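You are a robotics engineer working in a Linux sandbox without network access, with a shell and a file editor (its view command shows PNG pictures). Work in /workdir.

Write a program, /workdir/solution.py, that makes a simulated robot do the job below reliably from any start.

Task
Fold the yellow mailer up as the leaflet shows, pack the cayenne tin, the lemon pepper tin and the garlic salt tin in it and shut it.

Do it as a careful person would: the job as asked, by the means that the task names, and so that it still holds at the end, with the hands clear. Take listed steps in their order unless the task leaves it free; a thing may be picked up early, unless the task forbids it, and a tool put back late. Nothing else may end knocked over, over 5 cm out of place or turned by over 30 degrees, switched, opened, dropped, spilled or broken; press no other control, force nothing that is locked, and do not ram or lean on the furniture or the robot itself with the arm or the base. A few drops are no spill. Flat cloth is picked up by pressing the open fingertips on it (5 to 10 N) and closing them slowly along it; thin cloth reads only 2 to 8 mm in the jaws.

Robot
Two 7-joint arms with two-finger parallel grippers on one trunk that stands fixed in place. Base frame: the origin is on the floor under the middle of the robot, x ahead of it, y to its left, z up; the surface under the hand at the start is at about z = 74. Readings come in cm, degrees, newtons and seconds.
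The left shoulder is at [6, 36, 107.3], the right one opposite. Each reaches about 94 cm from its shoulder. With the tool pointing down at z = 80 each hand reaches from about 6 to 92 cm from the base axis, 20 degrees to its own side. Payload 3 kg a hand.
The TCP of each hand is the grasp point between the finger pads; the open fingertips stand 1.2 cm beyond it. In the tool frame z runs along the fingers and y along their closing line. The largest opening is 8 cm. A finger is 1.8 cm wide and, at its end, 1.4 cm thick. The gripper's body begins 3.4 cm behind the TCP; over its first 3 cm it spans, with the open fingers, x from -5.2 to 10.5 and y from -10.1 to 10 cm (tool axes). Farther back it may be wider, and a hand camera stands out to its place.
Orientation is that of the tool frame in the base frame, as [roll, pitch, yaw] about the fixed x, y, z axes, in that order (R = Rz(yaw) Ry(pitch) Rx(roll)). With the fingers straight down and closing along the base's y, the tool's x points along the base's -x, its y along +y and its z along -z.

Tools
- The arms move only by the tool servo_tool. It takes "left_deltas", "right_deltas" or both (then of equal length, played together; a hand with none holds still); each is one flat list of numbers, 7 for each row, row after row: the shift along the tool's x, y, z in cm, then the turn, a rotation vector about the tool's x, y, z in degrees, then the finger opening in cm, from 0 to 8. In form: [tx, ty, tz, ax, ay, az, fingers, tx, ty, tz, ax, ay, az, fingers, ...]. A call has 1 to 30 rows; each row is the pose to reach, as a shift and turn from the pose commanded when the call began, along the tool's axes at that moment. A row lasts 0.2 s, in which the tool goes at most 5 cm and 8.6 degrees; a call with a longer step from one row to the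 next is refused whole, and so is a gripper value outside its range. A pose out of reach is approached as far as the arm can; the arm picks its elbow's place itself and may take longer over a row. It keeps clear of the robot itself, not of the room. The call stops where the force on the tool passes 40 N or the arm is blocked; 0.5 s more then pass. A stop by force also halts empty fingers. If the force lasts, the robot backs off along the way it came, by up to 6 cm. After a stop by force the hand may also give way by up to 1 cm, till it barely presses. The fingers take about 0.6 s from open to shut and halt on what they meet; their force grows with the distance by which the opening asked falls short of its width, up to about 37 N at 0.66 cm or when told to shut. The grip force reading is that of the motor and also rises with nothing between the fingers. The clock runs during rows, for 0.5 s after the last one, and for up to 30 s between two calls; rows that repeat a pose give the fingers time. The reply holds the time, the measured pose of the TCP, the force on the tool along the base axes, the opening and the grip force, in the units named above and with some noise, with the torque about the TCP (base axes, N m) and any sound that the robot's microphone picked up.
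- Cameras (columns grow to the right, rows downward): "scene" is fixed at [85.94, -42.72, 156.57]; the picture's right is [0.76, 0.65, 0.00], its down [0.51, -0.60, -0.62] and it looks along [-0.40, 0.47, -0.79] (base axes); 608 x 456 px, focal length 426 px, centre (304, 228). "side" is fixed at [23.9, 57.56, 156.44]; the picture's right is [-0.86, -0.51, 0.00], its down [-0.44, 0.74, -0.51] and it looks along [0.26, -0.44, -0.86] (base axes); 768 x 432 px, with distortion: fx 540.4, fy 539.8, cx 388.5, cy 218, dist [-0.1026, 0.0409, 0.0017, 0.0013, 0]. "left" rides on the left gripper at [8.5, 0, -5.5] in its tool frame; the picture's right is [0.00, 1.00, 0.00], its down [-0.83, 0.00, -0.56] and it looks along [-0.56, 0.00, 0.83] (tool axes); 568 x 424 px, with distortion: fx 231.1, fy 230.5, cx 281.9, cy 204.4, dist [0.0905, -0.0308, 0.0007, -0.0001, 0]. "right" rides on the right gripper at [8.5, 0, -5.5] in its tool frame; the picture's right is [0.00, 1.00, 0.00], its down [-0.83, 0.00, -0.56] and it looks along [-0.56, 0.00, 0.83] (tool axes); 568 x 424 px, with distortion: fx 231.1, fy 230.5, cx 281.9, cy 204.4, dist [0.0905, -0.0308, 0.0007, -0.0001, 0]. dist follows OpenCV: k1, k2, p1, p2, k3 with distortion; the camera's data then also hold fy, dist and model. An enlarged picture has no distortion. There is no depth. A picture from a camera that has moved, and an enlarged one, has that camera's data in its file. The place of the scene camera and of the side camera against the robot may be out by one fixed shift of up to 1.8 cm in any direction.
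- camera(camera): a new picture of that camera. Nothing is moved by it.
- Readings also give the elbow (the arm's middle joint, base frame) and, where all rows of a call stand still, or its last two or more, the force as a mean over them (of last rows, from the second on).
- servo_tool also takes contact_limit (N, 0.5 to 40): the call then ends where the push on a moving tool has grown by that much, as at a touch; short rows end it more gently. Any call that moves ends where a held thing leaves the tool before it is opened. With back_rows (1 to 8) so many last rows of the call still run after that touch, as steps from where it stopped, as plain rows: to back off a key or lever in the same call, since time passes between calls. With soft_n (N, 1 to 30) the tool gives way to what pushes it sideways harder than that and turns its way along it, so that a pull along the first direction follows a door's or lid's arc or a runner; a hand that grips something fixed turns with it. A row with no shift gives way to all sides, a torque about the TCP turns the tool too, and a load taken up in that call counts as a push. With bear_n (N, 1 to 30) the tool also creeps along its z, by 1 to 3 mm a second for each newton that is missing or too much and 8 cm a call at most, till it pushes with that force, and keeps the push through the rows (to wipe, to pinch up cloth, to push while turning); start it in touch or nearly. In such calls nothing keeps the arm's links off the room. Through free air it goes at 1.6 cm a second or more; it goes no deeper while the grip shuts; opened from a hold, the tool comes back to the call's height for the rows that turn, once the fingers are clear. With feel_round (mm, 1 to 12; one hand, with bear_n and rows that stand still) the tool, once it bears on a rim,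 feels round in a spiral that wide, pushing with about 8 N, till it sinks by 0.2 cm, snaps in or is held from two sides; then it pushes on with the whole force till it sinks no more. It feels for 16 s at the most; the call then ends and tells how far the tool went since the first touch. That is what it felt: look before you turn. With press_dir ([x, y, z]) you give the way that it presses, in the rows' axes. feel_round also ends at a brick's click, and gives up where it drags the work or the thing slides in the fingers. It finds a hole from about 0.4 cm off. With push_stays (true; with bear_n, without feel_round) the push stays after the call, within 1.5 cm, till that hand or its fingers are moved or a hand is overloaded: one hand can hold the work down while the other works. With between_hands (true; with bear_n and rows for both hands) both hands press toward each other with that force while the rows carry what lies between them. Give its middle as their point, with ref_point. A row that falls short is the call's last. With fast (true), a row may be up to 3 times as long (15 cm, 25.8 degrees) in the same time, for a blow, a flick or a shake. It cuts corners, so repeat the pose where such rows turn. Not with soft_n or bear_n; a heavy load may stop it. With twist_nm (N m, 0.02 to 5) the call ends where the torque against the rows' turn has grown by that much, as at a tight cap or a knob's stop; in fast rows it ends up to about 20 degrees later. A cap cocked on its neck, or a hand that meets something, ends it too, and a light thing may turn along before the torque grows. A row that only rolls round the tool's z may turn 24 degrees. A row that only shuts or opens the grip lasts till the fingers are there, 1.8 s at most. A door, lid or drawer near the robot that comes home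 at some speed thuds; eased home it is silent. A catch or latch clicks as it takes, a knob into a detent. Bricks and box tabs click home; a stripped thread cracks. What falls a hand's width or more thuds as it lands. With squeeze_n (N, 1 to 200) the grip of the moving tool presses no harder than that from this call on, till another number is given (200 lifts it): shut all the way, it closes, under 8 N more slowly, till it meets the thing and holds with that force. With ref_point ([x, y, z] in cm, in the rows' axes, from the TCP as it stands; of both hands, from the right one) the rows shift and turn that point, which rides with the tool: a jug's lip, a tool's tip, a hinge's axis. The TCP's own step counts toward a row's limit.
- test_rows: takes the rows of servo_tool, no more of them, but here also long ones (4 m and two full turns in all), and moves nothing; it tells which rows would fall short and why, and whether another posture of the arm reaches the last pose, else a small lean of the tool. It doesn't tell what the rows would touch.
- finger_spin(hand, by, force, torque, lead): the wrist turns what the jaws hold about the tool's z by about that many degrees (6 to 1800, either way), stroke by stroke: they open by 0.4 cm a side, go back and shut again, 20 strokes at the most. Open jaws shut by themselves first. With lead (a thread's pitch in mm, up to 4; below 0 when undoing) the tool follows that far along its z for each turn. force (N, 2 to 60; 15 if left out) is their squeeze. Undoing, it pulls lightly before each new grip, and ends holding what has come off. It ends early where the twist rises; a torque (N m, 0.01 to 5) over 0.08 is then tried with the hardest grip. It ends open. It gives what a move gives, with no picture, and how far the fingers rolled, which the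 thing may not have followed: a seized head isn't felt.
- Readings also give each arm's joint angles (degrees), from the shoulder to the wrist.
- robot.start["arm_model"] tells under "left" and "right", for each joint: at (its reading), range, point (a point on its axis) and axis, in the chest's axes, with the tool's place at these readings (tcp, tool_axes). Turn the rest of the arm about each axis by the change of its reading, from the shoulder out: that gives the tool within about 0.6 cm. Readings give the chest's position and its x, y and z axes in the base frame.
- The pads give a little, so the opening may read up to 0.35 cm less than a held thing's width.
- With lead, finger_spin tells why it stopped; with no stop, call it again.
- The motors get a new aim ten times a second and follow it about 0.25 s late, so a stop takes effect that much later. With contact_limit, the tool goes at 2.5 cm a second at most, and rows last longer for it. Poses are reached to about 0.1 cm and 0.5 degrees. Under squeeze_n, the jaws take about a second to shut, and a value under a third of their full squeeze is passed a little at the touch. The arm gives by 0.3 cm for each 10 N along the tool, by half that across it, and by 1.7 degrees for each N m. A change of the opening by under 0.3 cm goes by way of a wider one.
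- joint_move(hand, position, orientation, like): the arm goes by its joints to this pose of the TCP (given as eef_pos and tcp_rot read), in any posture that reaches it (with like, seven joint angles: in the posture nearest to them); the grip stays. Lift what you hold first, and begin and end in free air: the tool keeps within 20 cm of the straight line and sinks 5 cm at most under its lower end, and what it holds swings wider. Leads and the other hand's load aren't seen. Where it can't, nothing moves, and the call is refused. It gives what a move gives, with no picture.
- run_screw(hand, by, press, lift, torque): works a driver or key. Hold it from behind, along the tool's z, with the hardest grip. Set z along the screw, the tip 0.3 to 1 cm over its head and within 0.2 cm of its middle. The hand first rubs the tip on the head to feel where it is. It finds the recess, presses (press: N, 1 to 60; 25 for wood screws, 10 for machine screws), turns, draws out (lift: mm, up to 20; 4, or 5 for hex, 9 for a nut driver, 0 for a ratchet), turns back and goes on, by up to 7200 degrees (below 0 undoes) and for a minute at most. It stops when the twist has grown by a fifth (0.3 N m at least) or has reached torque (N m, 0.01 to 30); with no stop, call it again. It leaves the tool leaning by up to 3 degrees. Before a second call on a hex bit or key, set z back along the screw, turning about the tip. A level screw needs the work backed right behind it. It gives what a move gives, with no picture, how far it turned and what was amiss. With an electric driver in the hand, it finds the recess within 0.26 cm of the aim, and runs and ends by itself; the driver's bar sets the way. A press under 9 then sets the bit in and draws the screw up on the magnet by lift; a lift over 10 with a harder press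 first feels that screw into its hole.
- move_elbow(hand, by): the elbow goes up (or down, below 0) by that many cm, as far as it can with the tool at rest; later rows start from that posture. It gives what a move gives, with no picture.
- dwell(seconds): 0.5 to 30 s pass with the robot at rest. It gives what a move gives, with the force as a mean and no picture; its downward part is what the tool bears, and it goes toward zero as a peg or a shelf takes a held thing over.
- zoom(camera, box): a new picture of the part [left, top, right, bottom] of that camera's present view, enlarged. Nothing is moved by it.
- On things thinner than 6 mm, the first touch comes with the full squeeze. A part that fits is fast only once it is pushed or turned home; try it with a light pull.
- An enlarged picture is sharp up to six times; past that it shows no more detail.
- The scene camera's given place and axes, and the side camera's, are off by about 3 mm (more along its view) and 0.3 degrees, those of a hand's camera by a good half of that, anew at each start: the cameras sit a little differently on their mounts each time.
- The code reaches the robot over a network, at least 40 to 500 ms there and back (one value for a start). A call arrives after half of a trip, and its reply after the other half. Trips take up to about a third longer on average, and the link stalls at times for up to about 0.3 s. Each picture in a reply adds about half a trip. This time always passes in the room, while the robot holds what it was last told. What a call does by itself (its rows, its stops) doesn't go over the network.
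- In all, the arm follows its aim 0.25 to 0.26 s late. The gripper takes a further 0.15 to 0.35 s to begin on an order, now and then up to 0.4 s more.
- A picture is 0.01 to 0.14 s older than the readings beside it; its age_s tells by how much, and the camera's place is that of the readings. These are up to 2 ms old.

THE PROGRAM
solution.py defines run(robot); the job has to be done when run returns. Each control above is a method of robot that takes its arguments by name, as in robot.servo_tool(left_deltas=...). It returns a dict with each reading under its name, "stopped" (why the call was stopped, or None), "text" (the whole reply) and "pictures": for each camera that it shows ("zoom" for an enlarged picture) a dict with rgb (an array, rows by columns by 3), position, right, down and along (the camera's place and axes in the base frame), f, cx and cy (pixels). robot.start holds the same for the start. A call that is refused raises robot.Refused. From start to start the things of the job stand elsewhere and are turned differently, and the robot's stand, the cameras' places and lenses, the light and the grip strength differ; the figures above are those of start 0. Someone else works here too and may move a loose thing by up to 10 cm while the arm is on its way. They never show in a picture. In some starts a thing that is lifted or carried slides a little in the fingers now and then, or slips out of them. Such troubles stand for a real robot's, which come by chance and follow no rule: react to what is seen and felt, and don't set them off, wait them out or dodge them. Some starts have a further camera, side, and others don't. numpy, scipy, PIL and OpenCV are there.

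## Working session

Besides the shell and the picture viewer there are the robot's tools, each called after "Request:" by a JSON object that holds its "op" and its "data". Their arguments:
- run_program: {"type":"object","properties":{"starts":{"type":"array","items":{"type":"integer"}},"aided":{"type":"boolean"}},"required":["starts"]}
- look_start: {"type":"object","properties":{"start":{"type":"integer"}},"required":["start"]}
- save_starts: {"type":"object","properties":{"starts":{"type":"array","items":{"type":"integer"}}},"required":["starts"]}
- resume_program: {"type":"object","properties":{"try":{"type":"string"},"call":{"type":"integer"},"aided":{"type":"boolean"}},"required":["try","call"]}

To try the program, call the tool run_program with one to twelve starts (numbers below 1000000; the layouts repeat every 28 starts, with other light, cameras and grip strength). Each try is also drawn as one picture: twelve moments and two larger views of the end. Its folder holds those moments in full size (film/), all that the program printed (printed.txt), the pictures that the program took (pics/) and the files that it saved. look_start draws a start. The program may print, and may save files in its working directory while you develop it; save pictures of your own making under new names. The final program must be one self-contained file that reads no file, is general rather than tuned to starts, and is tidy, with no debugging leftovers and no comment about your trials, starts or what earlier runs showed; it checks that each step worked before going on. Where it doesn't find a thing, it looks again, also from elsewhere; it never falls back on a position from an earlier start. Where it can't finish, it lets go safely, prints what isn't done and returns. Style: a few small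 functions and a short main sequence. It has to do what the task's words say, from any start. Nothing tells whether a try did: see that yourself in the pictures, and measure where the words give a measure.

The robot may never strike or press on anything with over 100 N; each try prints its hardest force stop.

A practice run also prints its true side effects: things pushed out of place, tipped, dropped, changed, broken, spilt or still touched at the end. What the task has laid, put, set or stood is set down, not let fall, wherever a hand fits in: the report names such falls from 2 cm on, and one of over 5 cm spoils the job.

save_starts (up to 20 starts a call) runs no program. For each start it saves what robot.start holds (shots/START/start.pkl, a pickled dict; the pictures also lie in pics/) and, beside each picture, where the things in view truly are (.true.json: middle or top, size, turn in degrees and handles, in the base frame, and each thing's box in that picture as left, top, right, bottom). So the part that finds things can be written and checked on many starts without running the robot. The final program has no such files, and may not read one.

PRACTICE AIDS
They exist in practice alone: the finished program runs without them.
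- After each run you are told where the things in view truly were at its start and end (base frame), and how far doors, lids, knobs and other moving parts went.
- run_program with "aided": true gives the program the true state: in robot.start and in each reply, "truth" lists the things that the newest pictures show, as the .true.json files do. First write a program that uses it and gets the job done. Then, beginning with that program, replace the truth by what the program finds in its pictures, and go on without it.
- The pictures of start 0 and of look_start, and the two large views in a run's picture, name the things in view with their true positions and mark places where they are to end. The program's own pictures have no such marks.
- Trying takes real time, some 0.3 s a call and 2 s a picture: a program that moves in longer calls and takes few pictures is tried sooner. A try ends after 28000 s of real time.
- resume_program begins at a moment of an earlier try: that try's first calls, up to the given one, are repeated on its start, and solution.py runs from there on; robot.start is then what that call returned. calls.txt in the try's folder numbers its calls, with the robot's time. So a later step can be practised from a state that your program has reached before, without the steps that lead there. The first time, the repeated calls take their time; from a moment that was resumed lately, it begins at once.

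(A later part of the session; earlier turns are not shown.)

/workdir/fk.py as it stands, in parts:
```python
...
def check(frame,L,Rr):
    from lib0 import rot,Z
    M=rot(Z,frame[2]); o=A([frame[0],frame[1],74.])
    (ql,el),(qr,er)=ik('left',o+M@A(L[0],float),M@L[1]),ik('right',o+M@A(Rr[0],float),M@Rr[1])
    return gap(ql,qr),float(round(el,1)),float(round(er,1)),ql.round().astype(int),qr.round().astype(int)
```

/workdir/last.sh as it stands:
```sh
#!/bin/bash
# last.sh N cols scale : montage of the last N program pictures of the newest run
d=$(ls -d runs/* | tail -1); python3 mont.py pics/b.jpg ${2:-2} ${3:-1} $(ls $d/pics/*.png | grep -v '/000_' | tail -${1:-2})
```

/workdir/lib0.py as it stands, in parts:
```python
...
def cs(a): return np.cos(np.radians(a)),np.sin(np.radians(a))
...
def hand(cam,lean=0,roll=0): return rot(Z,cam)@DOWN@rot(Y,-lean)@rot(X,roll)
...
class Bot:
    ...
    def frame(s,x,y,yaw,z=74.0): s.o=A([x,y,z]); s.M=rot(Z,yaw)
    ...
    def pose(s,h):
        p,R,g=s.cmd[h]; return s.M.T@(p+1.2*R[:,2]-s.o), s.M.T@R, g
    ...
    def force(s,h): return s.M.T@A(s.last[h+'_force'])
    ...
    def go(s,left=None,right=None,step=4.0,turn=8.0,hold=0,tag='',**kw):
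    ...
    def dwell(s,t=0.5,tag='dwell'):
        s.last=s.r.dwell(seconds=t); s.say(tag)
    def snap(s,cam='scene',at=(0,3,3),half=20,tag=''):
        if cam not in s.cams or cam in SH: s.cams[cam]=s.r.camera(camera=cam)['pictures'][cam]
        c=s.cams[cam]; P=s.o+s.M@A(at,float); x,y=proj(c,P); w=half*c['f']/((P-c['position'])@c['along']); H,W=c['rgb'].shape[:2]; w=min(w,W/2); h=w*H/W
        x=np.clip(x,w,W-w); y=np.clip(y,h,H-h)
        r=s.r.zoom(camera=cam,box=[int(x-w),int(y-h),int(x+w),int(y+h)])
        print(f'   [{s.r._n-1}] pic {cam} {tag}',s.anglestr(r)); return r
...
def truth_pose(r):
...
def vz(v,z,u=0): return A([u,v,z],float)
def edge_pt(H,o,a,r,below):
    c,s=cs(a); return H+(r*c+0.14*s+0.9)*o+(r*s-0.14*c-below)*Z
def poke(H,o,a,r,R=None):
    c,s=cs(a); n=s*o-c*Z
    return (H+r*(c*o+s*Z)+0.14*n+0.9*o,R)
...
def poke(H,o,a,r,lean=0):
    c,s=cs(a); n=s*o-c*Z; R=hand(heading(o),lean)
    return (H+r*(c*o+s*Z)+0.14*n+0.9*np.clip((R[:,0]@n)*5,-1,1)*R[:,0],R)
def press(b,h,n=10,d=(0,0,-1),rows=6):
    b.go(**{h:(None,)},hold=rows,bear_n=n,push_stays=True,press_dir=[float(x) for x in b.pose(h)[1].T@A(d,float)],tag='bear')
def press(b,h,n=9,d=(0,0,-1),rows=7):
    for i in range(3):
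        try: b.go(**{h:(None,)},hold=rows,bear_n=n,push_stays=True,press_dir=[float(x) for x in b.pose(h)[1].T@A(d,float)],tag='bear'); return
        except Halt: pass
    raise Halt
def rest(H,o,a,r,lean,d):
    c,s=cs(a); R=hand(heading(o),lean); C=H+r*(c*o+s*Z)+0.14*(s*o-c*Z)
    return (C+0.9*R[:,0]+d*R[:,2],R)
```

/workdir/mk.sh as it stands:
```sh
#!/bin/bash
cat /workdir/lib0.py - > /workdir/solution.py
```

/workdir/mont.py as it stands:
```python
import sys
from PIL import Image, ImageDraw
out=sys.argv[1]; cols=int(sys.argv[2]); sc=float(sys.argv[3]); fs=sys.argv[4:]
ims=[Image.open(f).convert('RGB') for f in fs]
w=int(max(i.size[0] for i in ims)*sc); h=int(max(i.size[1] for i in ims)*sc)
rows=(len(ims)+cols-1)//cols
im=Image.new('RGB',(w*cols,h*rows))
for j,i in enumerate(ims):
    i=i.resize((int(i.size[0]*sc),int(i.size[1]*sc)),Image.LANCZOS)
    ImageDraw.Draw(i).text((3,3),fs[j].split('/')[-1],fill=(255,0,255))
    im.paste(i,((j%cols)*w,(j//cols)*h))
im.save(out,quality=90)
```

Request:
{"op": "resume_program", "data": {"try": "runs/039_start14", "call": 21, "aided": true}}

```text
start 14: the program ran to its end; ended at 42 s after 17 calls; force stops 1, the hardest at 40 N; side effects: fry mailer is still touched; fry mailer back is still touched; fry mailer lid is still touched; picture: runs/040_start14/film.png
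truly, at the start (base frame, cm): yellow mailer middle [52.2, 21.9, 74.1], turned -23.0 degrees; cayenne tin middle [47.2, -18.7, 75.6], turned -105.0 degrees; yellow mailer inside top [52.4, 22.3, 74.3], turned -23.0 degrees; lemon pepper tin middle [55.3, -21.3, 75.6], turned -110.0 degrees; garlic salt tin middle [63.4, -24.0, 75.6], turned -104.0 degrees; yellow mailer back wall middle [55.3, 29.4, 74.1], turned to -0.0 degrees (shut 90.0, open 0.0); yellow mailer right back ear middle [66.1, 24.7, 74.1], turned to 0.0 degrees (shut 90.0, open 0.0); yellow mailer right lid wing middle [68.4, 32.6, 74.1], turned to 0.0 degrees (shut 90.0, open 0.0); yellow mailer lid middle [58.4, 36.7, 74.1], turned to -0.0 degrees (shut 90.0, open 0.0); yellow mailer right outer wall middle [64.0, 17.0, 74.1], turned to -0.0 degrees (shut 90.0, open 0.0); yellow mailer right wall top middle [67.0, 15.7, 74.1], turned to -0.0 degrees (shut 90.0, open 0.0); yellow mailer tuck flap middle [61.3, 43.7, 74.1], turned to -0.0 degrees (shut 90.0, open 0.0); yellow mailer right inner wall middle [70.0, 14.5, 74.1], turned to -0.0 degrees (shut 90.0, open 0.0); yellow mailer left back ear middle [44.4, 33.8, 74.1], turned to 0.0 degrees (shut 90.0, open 0.0); yellow mailer left lid wing middle [48.4, 40.9, 74.1], turned to 0.0 degrees (shut 90.0, open 0.0); yellow mailer front wall middle [49.1, 14.5, 74.1], turned to 0.0 degrees (shut 90.0, open 0.0)
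truly, at the end (base frame, cm): yellow mailer middle [51.6, 20.5, 74.3], turned -23.0 degrees; cayenne tin middle [47.2, -18.7, 75.6], turned -105.0 degrees; yellow mailer inside top [51.8, 20.9, 74.5], turned -23.0 degrees; lemon pepper tin middle [55.3, -21.3, 75.6], turned -110.0 degrees; garlic salt tin middle [63.4, -24.0, 75.6], turned -104.0 degrees; yellow mailer back wall middle [54.0, 26.2, 77.2], turned to 68.0 degrees (shut 90.0, open 0.0); yellow mailer lid middle [54.6, 27.6, 85.0], turned to 14.7 degrees (shut 90.0, open 0.0); yellow mailer front wall middle [48.5, 13.1, 74.1], turned to 1.8 degrees (shut 90.0, open 0.0); yellow mailer left lid wing middle [44.6, 31.8, 85.0], turned to -0.0 degrees (shut 90.0, open 0.0); yellow mailer right lid wing middle [64.6, 23.4, 85.0], turned to -0.0 degrees (shut 90.0, open 0.0); yellow mailer tuck flap middle [54.9, 28.3, 92.5], turned to 0.1 degrees (shut 90.0, open 0.0); yellow mailer left back ear middle [43.2, 30.7, 77.1], turned to 0.0 degrees (shut 90.0, open 0.0); yellow mailer right back ear middle [64.8, 21.6, 77.1], turned to 0.0 degrees (shut 90.0, open 0.0); yellow mailer left outer wall middle [39.8, 25.5, 74.3], turned to 0.2 degrees (shut 90.0, open 0.0); yellow mailer right outer wall middle [63.4, 15.5, 74.3], turned to 0.2 degrees (shut 90.0, open 0.0); yellow mailer left front ear middle [37.7, 17.8, 74.2], turned to 0.4 degrees (shut 90.0, open 0.0)
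truly, parts that move: yellow mailer back wall turns from 90 (shut) to 0 (open) degrees: -0 at the start, -0 to 68.9 on the way, 68 at the end; yellow mailer right back ear turns from 90 (shut) to 0 (open) degrees: 0 at the start, 0 to 0 on the way, 0 at the end; yellow mailer right lid wing turns from 90 (shut) to 0 (open) degrees: 0 at the start, 0 to 0 on the way, -0 at the end; yellow mailer lid turns from 90 (shut) to 0 (open) degrees: -0 at the start, -0 to 34.7 on the way, 14.7 at the end; yellow mailer right outer wall turns from 90 (shut) to 0 (open) degrees: -0 at the start, -0 to 1.3 on the way, 0.2 at the end; yellow mailer right wall top turns from 90 (shut) to 0 (open) degrees: -0 at the start, -0 to -0 on the way, -0 at the end; yellow mailer tuck flap turns from 90 (shut) to 0 (open) degrees: -0 at the start, -0 to 6.9 on the way, 0.1 at the end; yellow mailer right inner wall turns from 90 (shut) to 0 (open) degrees: -0 at the start, -0 to -0 on the way, -0 at the end
[1] under L[ 0.22 26.82  0.55] d[0.22 0.12 0.05] M=52.3,22.0,-22.8 l=7
[2] rest 8 L[ 0.19 26.45  1.15] d[0.19 0.33 0.23] F[1.3 5.9 0.7] M=52.3,22.0,-22.7 l=9
[3] rest 12 L[ 0.21 25.56  2.43] M=52.2,21.9,-22.5 bw=1 l=14
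[4] rest 20 L[-0.01 24.44  5.36] bw=6 l=18 tf=1
[5] rest 30 L[-0.1  22.74  8.67] M=52.2,21.9,-22.5 tilt2 bw=10 fw=2 l=24 tf=2
[6] rest 45 L[-0.08 19.42 13.1 ] F[-0.6  1.3 -0.4] M=52.2,21.9,-22.7 tilt8 bw=14 fw=8 l=28 low=1 row=1
   [8] pic side  
[9] poke 60 L[ 0.04 15.42 15.77] M=52.2,21.9,-22.7 tilt10 bw=24 fw=10 l=31
[10] poke 75 L[-0.15 10.84 17.4 ] d[-0.15  0.19  0.12] F[ 0.2  2.1 -0.9] M=52.2,21.9,-22.7 tilt8 bw=43 fw=8 l=32
[11] poke 88 L[-0.06  6.65 18.05] F[ 1.   1.3 -0.4] M=52.2,21.9,-22.7 tilt7 bw=60 fw=7 l=30
   [12] pic side  
[13] poke 88 12 L[-0.04  6.49 11.54] F[-0.2  1.6  2.5] M=52.3,22.0,-22.7 bw=69 fw=1 l=35 tf=1
[14] poke 88 5 L[-0.06  6.36  5.38] F[-0.2  1.8 -0.7] q[ -31   34   28  122   31   54 -142] stopped in row 5 (left hand): the force on the tool passed its limit at 40 N (the readings are from after the stop); the commanded pose is now the measured one M=51.6,20.5,-23.0 tilt2 bw=68 fw=2 l=15 low=0 row=0 tf=0
HALT
   [15] pic side  
   [17] pic scene
```

```bash
cd /workdir; ./last.sh 4 2 0.8
```

```text
(no output)
```

View /workdir/pics/b.jpg

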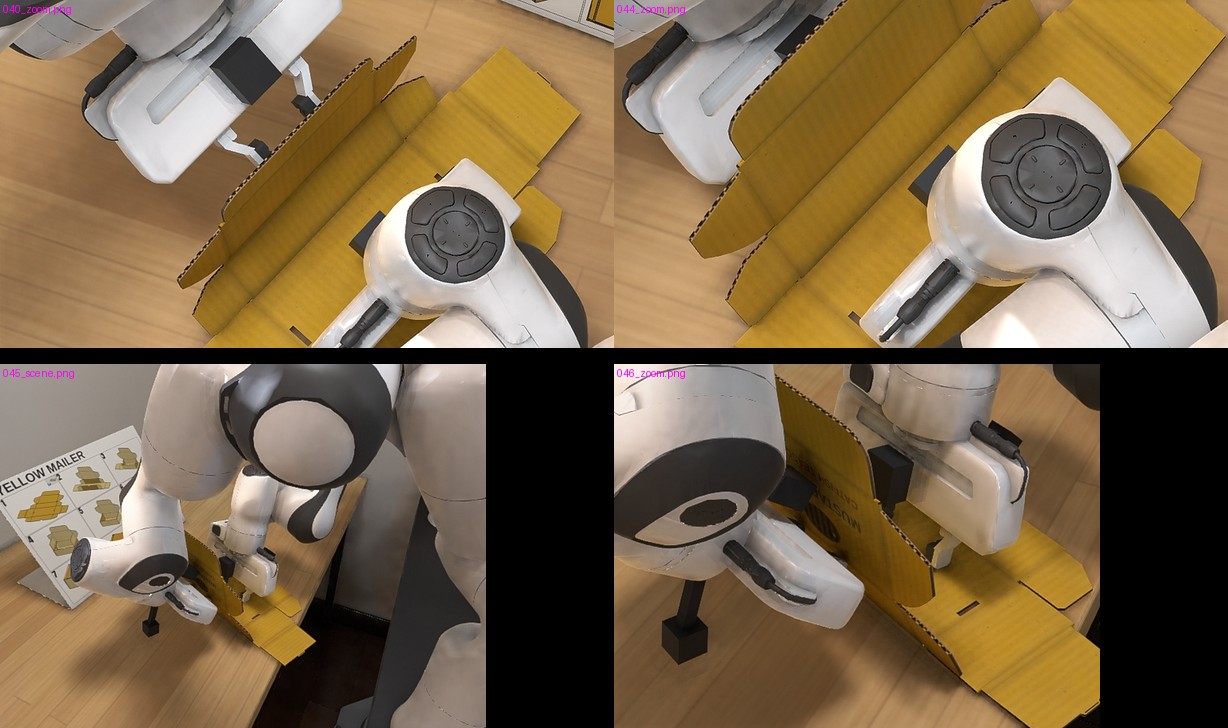

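```bash
cd /workdir; cat >> lib0.py <<'E'
def knee(a,l,s,lean):
    H=vz(5.15,0.14); c,sn=cs(a); return poke(H+5.91*(c*Y+sn*Z),Y,a+l,s,lean)
E
./mk.sh <<'E'
def job(b,robot):
    b.frame(*truth_pose(robot.start))
    RL=hand(90); RR=hand(-90,15); H=vz(5.15,0.14); o=Y; L=21.15
    b.go(left=((0,27.8,12),RL,4),right=((-3,-1.5,12),RR,6))
    b.go(left=((0,27.8,0.8),),right=((-3,-1.5,1.0),))
    G=lambda w,**k: b.go(left=w,**k)
    press(b,'right',11)
    G(((0,27.4,0.03),),step=0.2)
    p=b.pose('left')[0]
    for i in range(9):
        p=p-0.07*Y; G((p,),hold=1)
        if b.force('left')[1]>5: break
    G([(p+edge_pt(H,o,x,L-0.015*x-0.0016*max(x-16,0)**2,0.1)-edge_pt(H,o,0,L,0.1),) for x in np.linspace(0,31,9)[1:]],hold=5,tag='arc')
    G([(b.pose('left')[0]+2.5*Y,),(vz(28.5,5),hand(90,20)),(vz(28.5,0.6),),(vz(26.9,0.6),)],step=2,tag='under')
    G([rest(H,o,a,21.1,l,1.8) for a,l in ((9,25),(12,35),(20,45),(30,50),(45,50))],step=1.5,tag='rest')
    for a in (35,55,80):
        G(knee(a,28,12.5,50),step=1.5,tag='poke %d'%a)
    for a,l,s in ((72,24,8),(66,20,4),(64,15,1.5),(80,15,1.5),(100,15,1.5)):
        G(knee(a,l,s,45),step=1.5,tag='poke %d %d'%(a,s))
    b.snap('side',(0,5,8),25)
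    b.go(right=[((-3,-3,3),),((-3,-25,12),hand(-90))],tag='leave')
    for a,l in ((115,35),(130,25),(150,10)):
        G(knee(a,14,1.5,l),step=1,tag='poke %d'%a)
    b.dwell(4); b.snap('scene',(0,0,5),25)
    G([knee(a,14,1.5,l) for a,l in ((130,25),(110,40),(90,45),(70,45))],step=1.5,tag='back')
    G((vz(16,10),),tag='away'); b.snap('scene',(0,5,8),25)
E
```

```text
(no output)
```

Request:
{"op": "run_program", "data": {"starts": [14], "aided": true}}

```text
start 14: the program ran to its end; ended at 47 s after 31 calls; force stops 0; side effects: none; picture: runs/041_start14/film.png
truly, at the start (base frame, cm): yellow mailer middle [52.2, 21.9, 74.1], turned -23.0 degrees; cayenne tin middle [47.2, -18.7, 75.6], turned -105.0 degrees; yellow mailer inside top [52.4, 22.3, 74.3], turned -23.0 degrees; lemon pepper tin middle [55.3, -21.3, 75.6], turned -110.0 degrees; garlic salt tin middle [63.4, -24.0, 75.6], turned -104.0 degrees; yellow mailer back wall middle [55.3, 29.4, 74.1], turned to -0.0 degrees (shut 90.0, open 0.0); yellow mailer right back ear middle [66.1, 24.7, 74.1], turned to 0.0 degrees (shut 90.0, open 0.0); yellow mailer right lid wing middle [68.4, 32.6, 74.1], turned to 0.0 degrees (shut 90.0, open 0.0); yellow mailer lid middle [58.4, 36.7, 74.1], turned to -0.0 degrees (shut 90.0, open 0.0); yellow mailer right outer wall middle [64.0, 17.0, 74.1], turned to -0.0 degrees (shut 90.0, open 0.0); yellow mailer right wall top middle [67.0, 15.7, 74.1], turned to -0.0 degrees (shut 90.0, open 0.0); yellow mailer tuck flap middle [61.3, 43.7, 74.1], turned to -0.0 degrees (shut 90.0, open 0.0); yellow mailer right inner wall middle [70.0, 14.5, 74.1], turned to -0.0 degrees (shut 90.0, open 0.0); yellow mailer left back ear middle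 [44.4, 33.8, 74.1], turned to 0.0 degrees (shut 90.0, open 0.0); yellow mailer left lid wing middle [48.4, 40.9, 74.1], turned to 0.0 degrees (shut 90.0, open 0.0); yellow mailer front wall middle [49.1, 14.5, 74.1], turned to 0.0 degrees (shut 90.0, open 0.0)
truly, at the end (base frame, cm): yellow mailer middle [45.4, 6.1, 74.2], turned -23.0 degrees; cayenne tin middle [47.2, -18.7, 75.6], turned -105.0 degrees; yellow mailer inside top [45.5, 6.5, 74.3], turned -23.0 degrees; lemon pepper tin middle [55.3, -21.3, 75.6], turned -110.0 degrees; garlic salt tin middle [63.4, -24.0, 75.6], turned -104.0 degrees; yellow mailer front wall middle [42.3, -1.3, 74.2], turned to 0.7 degrees (shut 90.0, open 0.0); yellow mailer left front ear middle [31.5, 3.3, 74.2], turned to 0.0 degrees (shut 90.0, open 0.0); yellow mailer left outer wall middle [33.5, 11.0, 74.2], turned to -0.0 degrees (shut 90.0, open 0.0); yellow mailer tuck flap middle [51.6, 21.0, 88.9], turned to 0.2 degrees (shut 90.0, open 0.0); yellow mailer back wall middle [48.2, 12.9, 76.2], turned to 44.3 degrees (shut 90.0, open 0.0); yellow mailer right front ear middle [53.2, -5.7, 74.2], turned to 0.1 degrees (shut 90.0, open 0.0); yellow mailer left wall top middle [30.5, 12.3, 74.1], turned to -0.0 degrees (shut 90.0, open 0.0); yellow mailer left back ear middle [37.3, 17.2, 76.1], turned to 0.0 degrees (shut 90.0, open 0.0); yellow mailer lid middle [50.0, 17.3, 82.5], turned to 13.1 degrees (shut 90.0, open 0.0); yellow mailer right outer wall middle [57.2, 1.2, 74.2], turned to 0.0 degrees (shut 90.0, open 0.0); yellow mailer left lid wing middle [40.0, 21.4, 82.5], turned to 0.0 degrees (shut 90.0, open 0.0)
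truly, parts that move: yellow mailer back wall turns from 90 (shut) to 0 (open) degrees: -0 at the start, -0 to 100.3 on the way, 44.3 at the end; yellow mailer right back ear turns from 90 (shut) to 0 (open) degrees: 0 at the start, 0 to 0 on the way, 0 at the end; yellow mailer right lid wing turns from 90 (shut) to 0 (open) degrees: 0 at the start, 0 to 0 on the way, 0 at the end; yellow mailer lid turns from 90 (shut) to 0 (open) degrees: -0 at the start, -0 to 29.4 on the way, 13.1 at the end; yellow mailer right outer wall turns from 90 (shut) to 0 (open) degrees: -0 at the start, -0 to 0.1 on the way, 0 at the end; yellow mailer right wall top turns from 90 (shut) to 0 (open) degrees: -0 at the start, -0 to -0 on the way, -0 at the end; yellow mailer tuck flap turns from 90 (shut) to 0 (open) degrees: -0 at the start, -0 to 7.8 on the way, 0.2 at the end; yellow mailer right inner wall turns from 90 (shut) to 0 (open) degrees: -0 at the start, -0 to -0 on the way, -0 at the end
[3] bear R[-3.01 -1.43  0.54] F[-0.5 -4.1 10.9] M=52.2,22.0,-22.7
[11] arc L[-0.08 23.61 10.69] d[-0.08  0.28  0.17] F[1.1 5.6 3. ] bw=8 l=29 tf=8
[12] under L[-0.05 26.77  0.56] M=52.3,22.0,-22.8 bw=0 l=7 tf=0
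[13] rest L[ 0.01 19.37 13.04] M=52.2,22.0,-22.5 bw=25 fw=1 l=29 tf=3
[14] poke 35 L[ 0.11 16.37 13.97] F[ 0.1  1.9 -1.2] bw=34
[15] poke 55 L[ 0.06 10.84 16.73] F[0.3 1.7 0.2] bw=55 l=28
[16] poke 80 L[ 0.03  3.14 17.13] bw=82 l=25
[17] poke 72 8 L[-0.06  6.95 13.13] bw=74 l=21 tf=1
[18] poke 66 4 L[-0.08  8.59  8.93] M=52.2,22.0,-22.4 bw=68 l=18
[19] poke 64 1 L[-0.03  8.8   6.2 ] bw=64 l=17
[20] poke 80 1 L[0.02 6.88 6.91] F[-1.8  2.1  0.2] bw=80 l=16
[21] poke 100 1 L[0.17 4.36 6.79] d[0.17 0.1  0.05] F[-0.2  3.5 -0.3] bw=100 l=13 tf=0
   [22] pic side  
[23] leave R[ -3.08 -24.97  11.48] M=49.0,14.5,-22.5 bw=54 l=14
[24] poke 115 L[0.11 2.64 6.22] F[-0.2  0.8 -1.5] M=47.8,11.6,-22.2 bw=52
[25] poke 130 L[0.06 1.11 5.31] M=46.6,9.0,-22.6 bw=50
[26] poke 150 L[ 0.12 -0.86  3.5 ] F[-0.  -0.4 -1.3] M=45.4,6.3,-22.3 bw=54 l=15
[27] dwell L[ 0.13 -0.89  3.51] R[ -3.08 -24.98  11.48] M=45.4,6.1,-22.5 bw=53 l=14
   [28] pic scene  
[29] back L[0.07 8.12 6.54] bw=44 l=13
[30] away L[ 0.05 15.96 10.1 ] 
   [31] pic scene
```

```bash
cd /workdir; ./mk.sh <<'E'
def job(b,robot):
    b.frame(52.2,22.0,-22.5)
    H=vz(5.15,0.14); o=Y
    G=lambda w,**k: b.go(left=w,**k)
    G([knee(a,14,1.5,45) for a in (80,60,45)],step=1.5,tag='relax')
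    b.go(right=[((-3,-1.5,1.5),),((-3,-8,1.5),),((-3,-8,1.0),)],tag='reloc')
    press(b,'right',10)
    G([poke(H,o,a,5.2,45) for a in (50,70,90)],step=1,tag='poke 90')
    for a,l in ((105,45),(120,40),(135,35),(150,35)):
        G(poke(H,o,a,5.2,l),step=1,tag='poke %d'%a)
    b.dwell(4); b.snap('scene',(0,0,5),25)
    G([poke(H,o,a,5.2,l) for a,l in ((130,35),(110,40),(90,45),(70,45))],step=1.5,tag='back')
    G((vz(16,10),),tag='away'); b.snap('scene',(0,5,8),25)
E
```

```text
(no output)
```

Request:
{"op": "resume_program", "data": {"try": "runs/041_start14", "call": 21, "aided": true}}

```text
start 14: the program ran to its end; ended at 42 s after 10 calls; force stops 8, the hardest at 61 N; side effects: fry mailer back is still touched; fry mailer flap is still touched; picture: runs/042_start14/film.png
truly, at the start (base frame, cm): yellow mailer middle [52.2, 21.9, 74.1], turned -23.0 degrees; cayenne tin middle [47.2, -18.7, 75.6], turned -105.0 degrees; yellow mailer inside top [52.4, 22.3, 74.3], turned -23.0 degrees; lemon pepper tin middle [55.3, -21.3, 75.6], turned -110.0 degrees; garlic salt tin middle [63.4, -24.0, 75.6], turned -104.0 degrees; yellow mailer back wall middle [55.3, 29.4, 74.1], turned to -0.0 degrees (shut 90.0, open 0.0); yellow mailer right back ear middle [66.1, 24.7, 74.1], turned to 0.0 degrees (shut 90.0, open 0.0); yellow mailer right lid wing middle [68.4, 32.6, 74.1], turned to 0.0 degrees (shut 90.0, open 0.0); yellow mailer lid middle [58.4, 36.7, 74.1], turned to -0.0 degrees (shut 90.0, open 0.0); yellow mailer right outer wall middle [64.0, 17.0, 74.1], turned to -0.0 degrees (shut 90.0, open 0.0); yellow mailer right wall top middle [67.0, 15.7, 74.1], turned to -0.0 degrees (shut 90.0, open 0.0); yellow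 mailer tuck flap middle [61.3, 43.7, 74.1], turned to -0.0 degrees (shut 90.0, open 0.0); yellow mailer right inner wall middle [70.0, 14.5, 74.1], turned to -0.0 degrees (shut 90.0, open 0.0); yellow mailer left back ear middle [44.4, 33.8, 74.1], turned to 0.0 degrees (shut 90.0, open 0.0); yellow mailer left lid wing middle [48.4, 40.9, 74.1], turned to 0.0 degrees (shut 90.0, open 0.0); yellow mailer front wall middle [49.1, 14.5, 74.1], turned to 0.0 degrees (shut 90.0, open 0.0)
truly, at the end (base frame, cm): yellow mailer middle [46.2, 5.9, 74.1], turned -23.0 degrees; cayenne tin middle [47.2, -18.7, 75.6], turned -105.0 degrees; yellow mailer inside top [46.3, 6.3, 74.3], turned -23.0 degrees; lemon pepper tin middle [55.3, -21.3, 75.6], turned -110.0 degrees; garlic salt tin middle [63.4, -24.0, 75.6], turned -104.0 degrees; yellow mailer tuck flap middle [54.5, 25.9, 81.1], turned to 14.6 degrees (shut 90.0, open 0.0); yellow mailer back wall middle [49.3, 13.4, 74.2], turned to 1.9 degrees (shut 90.0, open 0.0); yellow mailer lid middle [52.1, 20.1, 76.8], turned to 27.5 degrees (shut 90.0, open 0.0); yellow mailer left back ear middle [38.4, 17.8, 74.3], turned to 1.4 degrees (shut 90.0, open 0.0); yellow mailer left lid wing middle [42.1, 24.3, 76.8], turned to 0.0 degrees (shut 90.0, open 0.0); yellow mailer left outer wall middle [34.4, 10.9, 74.2], turned to 0.0 degrees (shut 90.0, open 0.0); yellow mailer right lid wing middle [62.1, 16.0, 76.8], turned to -0.0 degrees (shut 90.0, open 0.0); yellow mailer left wall top middle [31.3, 12.1, 74.2], turned to -0.1 degrees (shut 90.0, open 0.0); yellow mailer right back ear middle [60.1, 8.7, 74.3], turned to 1.4 degrees (shut 90.0, open 0.0); yellow mailer front wall middle [43.0, -1.5, 74.2], turned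 to 0.2 degrees (shut 90.0, open 0.0); yellow mailer left inner wall middle [28.4, 13.4, 74.2], turned to -0.0 degrees (shut 90.0, open 0.0)
truly, parts that move: yellow mailer back wall turns from 90 (shut) to 0 (open) degrees: -0 at the start, -0 to 8.5 on the way, 1.9 at the end; yellow mailer right back ear turns from 90 (shut) to 0 (open) degrees: 0 at the start, 0 to 1.4 on the way, 1.4 at the end; yellow mailer right lid wing turns from 90 (shut) to 0 (open) degrees: 0 at the start, 0 to 0 on the way, -0 at the end; yellow mailer lid turns from 90 (shut) to 0 (open) degrees: -0 at the start, -0 to 30.1 on the way, 27.5 at the end; yellow mailer right outer wall turns from 90 (shut) to 0 (open) degrees: -0 at the start, -0 to -0 on the way, 0 at the end; yellow mailer right wall top turns from 90 (shut) to 0 (open) degrees: -0 at the start, -0 to -0 on the way, -0 at the end; yellow mailer tuck flap turns from 90 (shut) to 0 (open) degrees: -0 at the start, -0 to 16.8 on the way, 14.6 at the end; yellow mailer right inner wall turns from 90 (shut) to 0 (open) degrees: -0 at the start, -0 to -0 on the way, -0 at the end
[1] relax L[-0.01 10.75  4.75] M=47.2,8.9,-22.7 l=20 tf=12
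[2] reloc R[-3.11 -8.    0.99] M=47.0,8.4,-22.7 tilt1 bw=1 l=16 tf=9
[3] bear R[-3.03 -7.96  0.57] F[-1.8 -4.  10.3] M=47.0,8.4,-22.6 bw=2 l=17
[4] poke 90 L[-0.01  5.91  4.78] M=46.6,7.3,-22.4 bw=0 l=28 lbe=1 rbe=1 tf=16
[5] poke 105 L[-0.    5.11  4.89] d[-0.    0.54  0.33] F[-0.6  8.3  4.2] M=46.6,7.2,-22.7 l=30 tf=17
[6] poke 120 L[0.09 4.25 4.66] F[-0.7  3.4 -0.9] q[ -32   34   32  126   28   46 -137] stopped in row 2 (right hand): the force on the tool passed its limit at 40 N (the readings are from after the stop); the commanded pose is now the measured one M=46.2,5.9,-22.5 bw=2 l=27 tf=15
HALT
   [8] pic side  l=28
   [10] pic scene
```

```bash
cd /workdir; cat runs/042_start14/calls.txt | cut -c1-110 | head -40; cat runs/041_start14/calls.txt | head -24 | tr '\n' ';'
```

```text
1 3.9 s servo_tool
2 5.0 s servo_tool
3 7.2 s servo_tool
4 8.7 s servo_tool
5 9.7 s servo_tool
6 10.7 s servo_tool
7 11.6 s servo_tool
8 12.6 s servo_tool
9 13.5 s servo_tool
10 14.5 s servo_tool
11 17.6 s servo_tool
12 20.2 s servo_tool
13 21.4 s servo_tool
14 22.5 s servo_tool
15 24.1 s servo_tool
16 25.8 s servo_tool
17 26.9 s servo_tool
18 27.9 s servo_tool
19 28.9 s servo_tool
20 29.9 s servo_tool
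21 31.1 s servo_tool
22 33.7 s servo_tool
23 35.0 s servo_tool
24 37.2 s servo_tool
25 39.2 s servo_tool
26 40.1 s servo_tool
27 41.3 s servo_tool
28 41.4 s camera
29 41.6 s zoom
30 41.7 s camera
31 41.8 s zoom
1 3.9 s servo_tool;2 5.0 s servo_tool;3 7.2 s servo_tool;4 8.8 s servo_tool;5 9.7 s servo_tool;6 10.7 s servo_tool;7 11.6 s servo_tool;8 12.6 s servo_tool;9 13.6 s servo_tool;10 14.5 s servo_tool;11 17.7 s servo_tool;12 20.3 s servo_tool;13 23.4 s servo_tool;14 24.6 s servo_tool;15 26.2 s servo_tool;16 28.1 s servo_tool;17 29.4 s servo_tool;18 30.8 s servo_tool;19 31.8 s servo_tool;20 32.8 s servo_tool;21 33.7 s servo_tool;22 33.8 s zoom;23 36.0 s servo_tool;24 36.9 s servo_tool;
```

View /workdir/runs/042_start14/film.png

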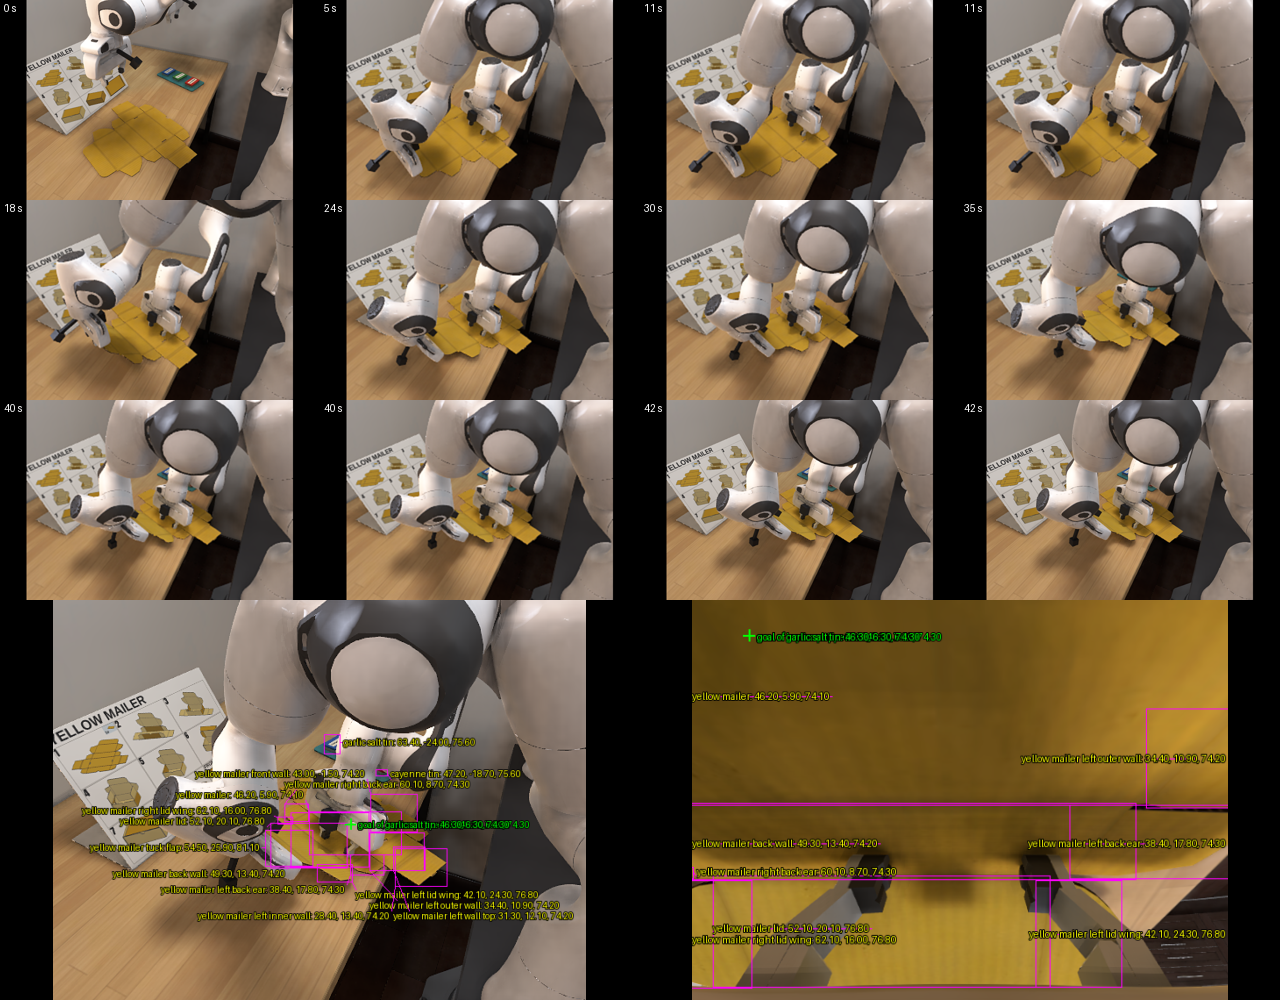

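```bash
cd /workdir; cat >> lib0.py <<'E'
def back12(b,hu=-3,hv=-1.5,hl=15):
    RL=hand(90); RR=hand(-90,hl); H=vz(5.15,0.14); o=Y; L=21.15
    b.go(left=((0,27.8,12),RL,4),right=((hu,hv,12),RR,6))
    b.go(left=((0,27.8,0.8),),right=((hu,hv,1.0),))
    G=lambda w,**k: b.go(left=w,**k)
    press(b,'right',10)
    G(((0,27.4,0.03),),step=0.2)
    p=b.pose('left')[0]
    for i in range(9):
        p=p-0.07*Y; G((p,),hold=1)
        if b.force('left')[1]>5: break
    G([(p+edge_pt(H,o,x,L-0.015*x-0.0016*max(x-16,0)**2,0.1)-edge_pt(H,o,0,L,0.1),) for x in np.linspace(0,31,9)[1:]],hold=8,tag='arc')
    G([(b.pose('left')[0]+2.5*Y,),(vz(28.5,5),hand(90,20)),(vz(28.5,0.6),),(vz(27.1,0.6),)],step=2,tag='under')
    G([rest(H,o,a,21.35,l,d) for a,l,d in ((7,27,1.4),(10,35,2),(15,42,2.3),(22,48,2.3),(30,50,2.3),(45,50,2.3))],step=1.5,tag='rest')
    G([knee(a,28,12.5,50) for a in (35,55,80)],step=1.5,tag='poke')
    G([knee(a,l,s,45) for a,l,s in ((72,24,8),(66,20,4),(62,15,1.5))],step=1.5,tag='slide')
E
./mk.sh <<'E'
def job(b,robot):
    b.frame(*truth_pose(robot.start))
    H=vz(5.15,0.14); o=Y
    G=lambda w,**k: b.go(left=w,**k)
    back12(b)
    G([poke(H,o,a,5.2,45) for a in (55,40)],step=1.5,tag='relax')
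    b.go(right=[((-3,-1.5,1.5),),((-3,-8,1.5),),((-3,-8,1.0),)],tag='reloc')
    press(b,'right',10)
    G([poke(H,o,a,5.2,45) for a in (50,70,90)],step=1,tag='poke 90')
    for a,l in ((105,45),(120,40),(135,35),(150,35)):
        G(poke(H,o,a,5.2,l),step=1,tag='poke %d'%a)
    b.dwell(4); b.snap('scene',(0,0,5),25)
    G([poke(H,o,a,5.2,l) for a,l in ((130,35),(110,40),(90,45),(70,45))],step=1.5,tag='back')
    G((vz(16,10),),tag='away'); b.snap('scene',(0,5,8),25)
E
```

```text
(no output)
```

Request:
{"op": "run_program", "data": {"starts": [14], "aided": true}}

```text
start 14: the program ran to its end; ended at 50 s after 28 calls; force stops 0; side effects: fry mailer front is still touched; picture: runs/043_start14/film.png
truly, at the start (base frame, cm): yellow mailer middle [52.2, 21.9, 74.1], turned -23.0 degrees; cayenne tin middle [47.2, -18.7, 75.6], turned -105.0 degrees; yellow mailer inside top [52.4, 22.3, 74.3], turned -23.0 degrees; lemon pepper tin middle [55.3, -21.3, 75.6], turned -110.0 degrees; garlic salt tin middle [63.4, -24.0, 75.6], turned -104.0 degrees; yellow mailer back wall middle [55.3, 29.4, 74.1], turned to -0.0 degrees (shut 90.0, open 0.0); yellow mailer right back ear middle [66.1, 24.7, 74.1], turned to 0.0 degrees (shut 90.0, open 0.0); yellow mailer right lid wing middle [68.4, 32.6, 74.1], turned to 0.0 degrees (shut 90.0, open 0.0); yellow mailer lid middle [58.4, 36.7, 74.1], turned to -0.0 degrees (shut 90.0, open 0.0); yellow mailer right outer wall middle [64.0, 17.0, 74.1], turned to -0.0 degrees (shut 90.0, open 0.0); yellow mailer right wall top middle [67.0, 15.7, 74.1], turned to -0.0 degrees (shut 90.0, open 0.0); yellow mailer tuck flap middle [61.3, 43.7, 74.1], turned to -0.0 degrees (shut 90.0, open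 0.0); yellow mailer right inner wall middle [70.0, 14.5, 74.1], turned to -0.0 degrees (shut 90.0, open 0.0); yellow mailer left back ear middle [44.4, 33.8, 74.1], turned to 0.0 degrees (shut 90.0, open 0.0); yellow mailer left lid wing middle [48.4, 40.9, 74.1], turned to 0.0 degrees (shut 90.0, open 0.0); yellow mailer front wall middle [49.1, 14.5, 74.1], turned to 0.0 degrees (shut 90.0, open 0.0)
truly, at the end (base frame, cm): yellow mailer middle [51.1, 19.0, 74.1], turned -23.0 degrees; cayenne tin middle [47.2, -18.7, 75.6], turned -105.0 degrees; yellow mailer inside top [51.3, 19.4, 74.3], turned -23.0 degrees; lemon pepper tin middle [55.3, -21.3, 75.6], turned -110.0 degrees; garlic salt tin middle [63.4, -24.0, 75.6], turned -104.0 degrees; yellow mailer front wall middle [47.9, 11.6, 74.1], turned to 0.0 degrees (shut 90.0, open 0.0); yellow mailer left front ear middle [37.2, 16.3, 74.2], turned to 0.0 degrees (shut 90.0, open 0.0); yellow mailer tuck flap middle [56.2, 31.1, 90.8], turned to -1.3 degrees (shut 90.0, open 0.0); yellow mailer lid middle [54.9, 28.1, 84.0], turned to 0.7 degrees (shut 90.0, open 0.0); yellow mailer left outer wall middle [39.3, 24.0, 74.2], turned to 0.9 degrees (shut 90.0, open 0.0); yellow mailer back wall middle [53.6, 24.9, 76.8], turned to 64.2 degrees (shut 90.0, open 0.0); yellow mailer left wall top middle [36.3, 25.3, 74.2], turned to -0.0 degrees (shut 90.0, open 0.0); yellow mailer left back ear middle [42.8, 29.5, 76.7], turned to 0.0 degrees (shut 90.0, open 0.0); yellow mailer left lid wing middle [45.0, 32.3, 84.0], turned to 0.0 degrees (shut 90.0, open 0.0); yellow mailer right lid wing middle [64.9, 23.8, 84.0], turned to 0.0 degrees (shut 90.0, open 0.0); yellow mailer right front ear middle [58.8,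 7.1, 74.2], turned to 0.0 degrees (shut 90.0, open 0.0)
truly, parts that move: yellow mailer back wall turns from 90 (shut) to 0 (open) degrees: -0 at the start, -0 to 119.9 on the way, 64.2 at the end; yellow mailer right back ear turns from 90 (shut) to 0 (open) degrees: 0 at the start, 0 to 0 on the way, 0 at the end; yellow mailer right lid wing turns from 90 (shut) to 0 (open) degrees: 0 at the start, 0 to 0 on the way, 0 at the end; yellow mailer lid turns from 90 (shut) to 0 (open) degrees: -0 at the start, -7.3 to 29.3 on the way, 0.7 at the end; yellow mailer right outer wall turns from 90 (shut) to 0 (open) degrees: -0 at the start, -0 to 0.9 on the way, 0.9 at the end; yellow mailer right wall top turns from 90 (shut) to 0 (open) degrees: -0 at the start, -0 to -0 on the way, -0 at the end; yellow mailer tuck flap turns from 90 (shut) to 0 (open) degrees: -0 at the start, -1.3 to 7.8 on the way, -1.3 at the end; yellow mailer right inner wall turns from 90 (shut) to 0 (open) degrees: -0 at the start, -0 to -0 on the way, -0 at the end
[3] bear R[-2.99 -1.47  0.51] F[-0.6 -3.7 10.1] M=52.2,22.0,-22.7
[11] arc L[-0.06 23.64 10.65] d[-0.06  0.31  0.13] F[-0.3  5.6  2.3] M=52.2,21.9,-22.8 bw=8 l=29 tf=8
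[12] under L[ 0.   27.01  0.53] M=52.2,22.0,-22.6 bw=0 l=8 tf=0
[13] rest L[ 0.12 19.26 12.86] F[ 0.3  1.3 -0.2] M=52.2,22.0,-22.6 tilt1 bw=24 fw=2 l=28 tf=3
[14] poke L[-0.01  3.1  17.18] M=52.3,22.0,-22.6 bw=82 fw=1 l=25
[15] slide L[-0.03  8.89  6.11] F[ 0.1  0.  -1.4] M=52.2,22.0,-22.6 bw=64 l=17 tf=1
[16] relax L[0.03 9.93 2.73] F[0.7 1.8 0.2] bw=56 l=16
[17] reloc R[-3.1  -8.02  0.56] d[-0.1  -0.02 -0.44] F[-0.3 -1.   2.8] M=51.1,19.1,-22.5 tilt1 bw=43 l=14
[18] bear R[-3.1  -8.    0.54] F[-0.4 -3.5  9. ] M=51.1,19.1,-22.9 tilt1
[19] poke 90 L[0.04 5.97 4.74] F[0.4 1.3 0.6] M=51.1,19.1,-22.9 tilt2 bw=60 fw=2 l=16
[20] poke 105 L[-0.09  4.65  4.54] F[-0.1  1.5  0. ] M=51.1,19.1,-22.8 tilt3 bw=65 fw=3
[21] poke 120 L[0.06 3.48 4.21] F[-0.1  3.6 -0.2] M=51.0,19.0,-22.7 tilt9 bw=69 fw=8 l=15 low=1
[22] poke 135 L[0.12 2.56 3.58] d[0.12 0.35 0.12] F[-0.8  5.7  1.3] M=51.1,19.1,-22.6 tilt5 bw=92 fw=4 l=13 row=1
[23] poke 150 L[0.19 1.02 3.27] d[0.19 0.63 0.18] F[-1.  11.   0.9] M=51.1,18.9,-23.0 tilt5 bw=119 fw=6 l=-6
[24] dwell L[0.19 0.97 3.25] d[0.19 0.57 0.16] F[-0.2 10.1  0.8] R[-3.05 -8.06  0.5 ] F[-1.  -5.8  9.7] M=51.1,18.9,-23.1 tilt5 bw=120 l=-7
   [25] pic scene  
[26] back L[0.09 7.72 4.36] M=51.1,19.0,-22.8 bw=64 fw=0 l=1 tf=-1
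[27] away L[-0.06 16.15 10.03] M=51.1,19.0,-22.9
   [28] pic scene
```

```bash
cd /workdir; cat > c.py <<'E'
from fk import *
from lib0 import *
H=vz(5.15,0.14); HF=vz(-5.15,0.14)
for fr in ((52.2,21.9,-23),(45,22,0),(45,22,-20)):
  print(fr)
  print(' B3',[check(fr,knee(a,14,1.5,l),((-5,-9.8,0.7),hand(-90,25)))[:3] for a,l in ((110,45),(128,40))])
  for hu,hv,hl,roll in ((-7,0,0,0),(-7,0,-10,0),(-7,0,0,15),(-7,0,0,-15)):
    L=((hu,hv,0.4),hand(-90,hl,roll))
    o=[check(fr,L,(poke(HF,-Y,a,r,l)[0]+7*X,poke(HF,-Y,a,r,l)[1]))[:3] for a,r,l in ((0,6,0),(50,5.9,0),(70,5.5,20),(95,5,35))]
    print(' F1',hu,hv,hl,roll,np.round(L[1][:,2],2),[(g[0][0],g[1],g[2]) for g in o])
E
python3 c.py
./mk.sh <<'E'
def job(b,robot):
    b.frame(*truth_pose(robot.start))
    H=vz(5.15,0.14); o=Y
    G=lambda w,**k: b.go(left=w,**k)
    back12(b)
    G((vz(16,5.5),),step=2,tag='relax')
    b.go(right=[((-3,-1.5,2),),((-4,-9.8,2),hand(-90,25)),((-4,-9.8,1.1),)],tag='reloc')
    press(b,'right',8)
    G([knee(a,15,1.5,45) for a in (62,80,95)],step=1.5,tag='poke 95')
    for a,l in ((110,45),(120,40),(128,40)):
        G(knee(a,13,1.5,l),step=1,tag='poke %d'%a)
    b.snap('scene',(0,0,5),25)
    b.go(right=[((-4,-12,2),),((-4,-28,8),)],tag='leave')
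    for a,l in ((140,30),(150,25),(157,20)):
        G(knee(a,10,1.5,l),step=1,tag='poke %d'%a)
    b.dwell(5); b.snap('scene',(0,0,5),25)
    G([knee(a,14,1.5,l) for a,l in ((130,25),(110,40),(90,45),(70,45))],step=1.5,tag='back')
    G((vz(16,10),),tag='away'); b.snap('scene',(0,5,8),25)
E
```

```text
(52.2, 21.9, -23)
 B3 [((19.6, 5, 5), 0.0, 0.0), ((16.1, 5, 5), 0.0, 0.0)]
 F1 -7 0 0 0 [ 0.  0. -1.] [(3.1, 0.0, 0.0), (3.0, 0.0, 0.0), (4.2, 0.0, 0.0), (4.2, 0.0, 0.0)]
 F1 -7 0 -10 0 [ 0.   -0.17 -0.98] [(1.1, 0.0, 0.0), (0.0, 0.0, 0.0), (2.7, 0.0, 0.0), (3.5, 0.0, 0.0)]
 F1 -7 0 0 15 [ 0.26  0.   -0.97] [(2.7, 0.0, 0.0), (3.3, 0.0, 0.0), (3.6, 0.0, 0.0), (3.2, 0.0, 0.0)]
 F1 -7 0 0 -15 [-0.26 -0.   -0.97] [(0.2, 0.0, 0.0), (-0.6, 0.0, 0.0), (1.8, 0.0, 0.0), (2.4, 0.0, 0.0)]
(45, 22, 0)
 B3 [((19.6, 5, 5), 0.0, 0.0), ((16.1, 5, 5), 0.0, 0.0)]
 F1 -7 0 0 0 [ 0.  0. -1.] [(4.2, 0.0, 0.0), (3.1, 0.0, 0.0), (5.2, 0.0, 0.0), (5.1, 0.0, 0.0)]
 F1 -7 0 -10 0 [ 0.   -0.17 -0.98] [(-1.5, 0.0, 0.0), (-2.3, 0.0, 0.0), (-1.2, 0.0, 0.0), (-1.0, 0.0, 0.0)]
 F1 -7 0 0 15 [ 0.26  0.   -0.97] [(6.0, 0.0, 0.0), (5.6, 0.0, 0.0), (7.1, 0.0, 0.0), (7.1, 0.0, 0.0)]
 F1 -7 0 0 -15 [-0.26 -0.   -0.97] [(-0.1, 0.0, 0.0), (-1.0, 0.0, 0.0), (0.2, 0.0, 0.0), (0.4, 0.0, 0.0)]
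(45, 22, -20)
 B3 [((19.6, 5, 5), 0.0, 0.0), ((16.1, 5, 5), 0.0, 0.0)]
 F1 -7 0 0 0 [ 0.  0. -1.] [(5.6, 0.0, 0.0), (4.8, 0.0, 0.0), (6.2, 0.0, 0.0), (5.9, 0.0, 0.0)]
 F1 -7 0 -10 0 [ 0.   -0.17 -0.98] [(0.9, 0.0, 0.0), (-0.3, 0.0, 0.0), (2.3, 0.0, 0.0), (2.8, 0.0, 0.0)]
 F1 -7 0 0 15 [ 0.26  0.   -0.97] [(5.3, 0.0, 0.0), (5.3, 0.0, 0.0), (5.8, 0.0, 0.0), (4.9, 0.0, 0.0)]
 F1 -7 0 0 -15 [-0.26 -0.   -0.97] [(2.0, 0.0, 0.0), (1.0, 0.0, 0.0), (3.2, 0.0, 0.0), (3.4, 0.0, 0.0)]
```

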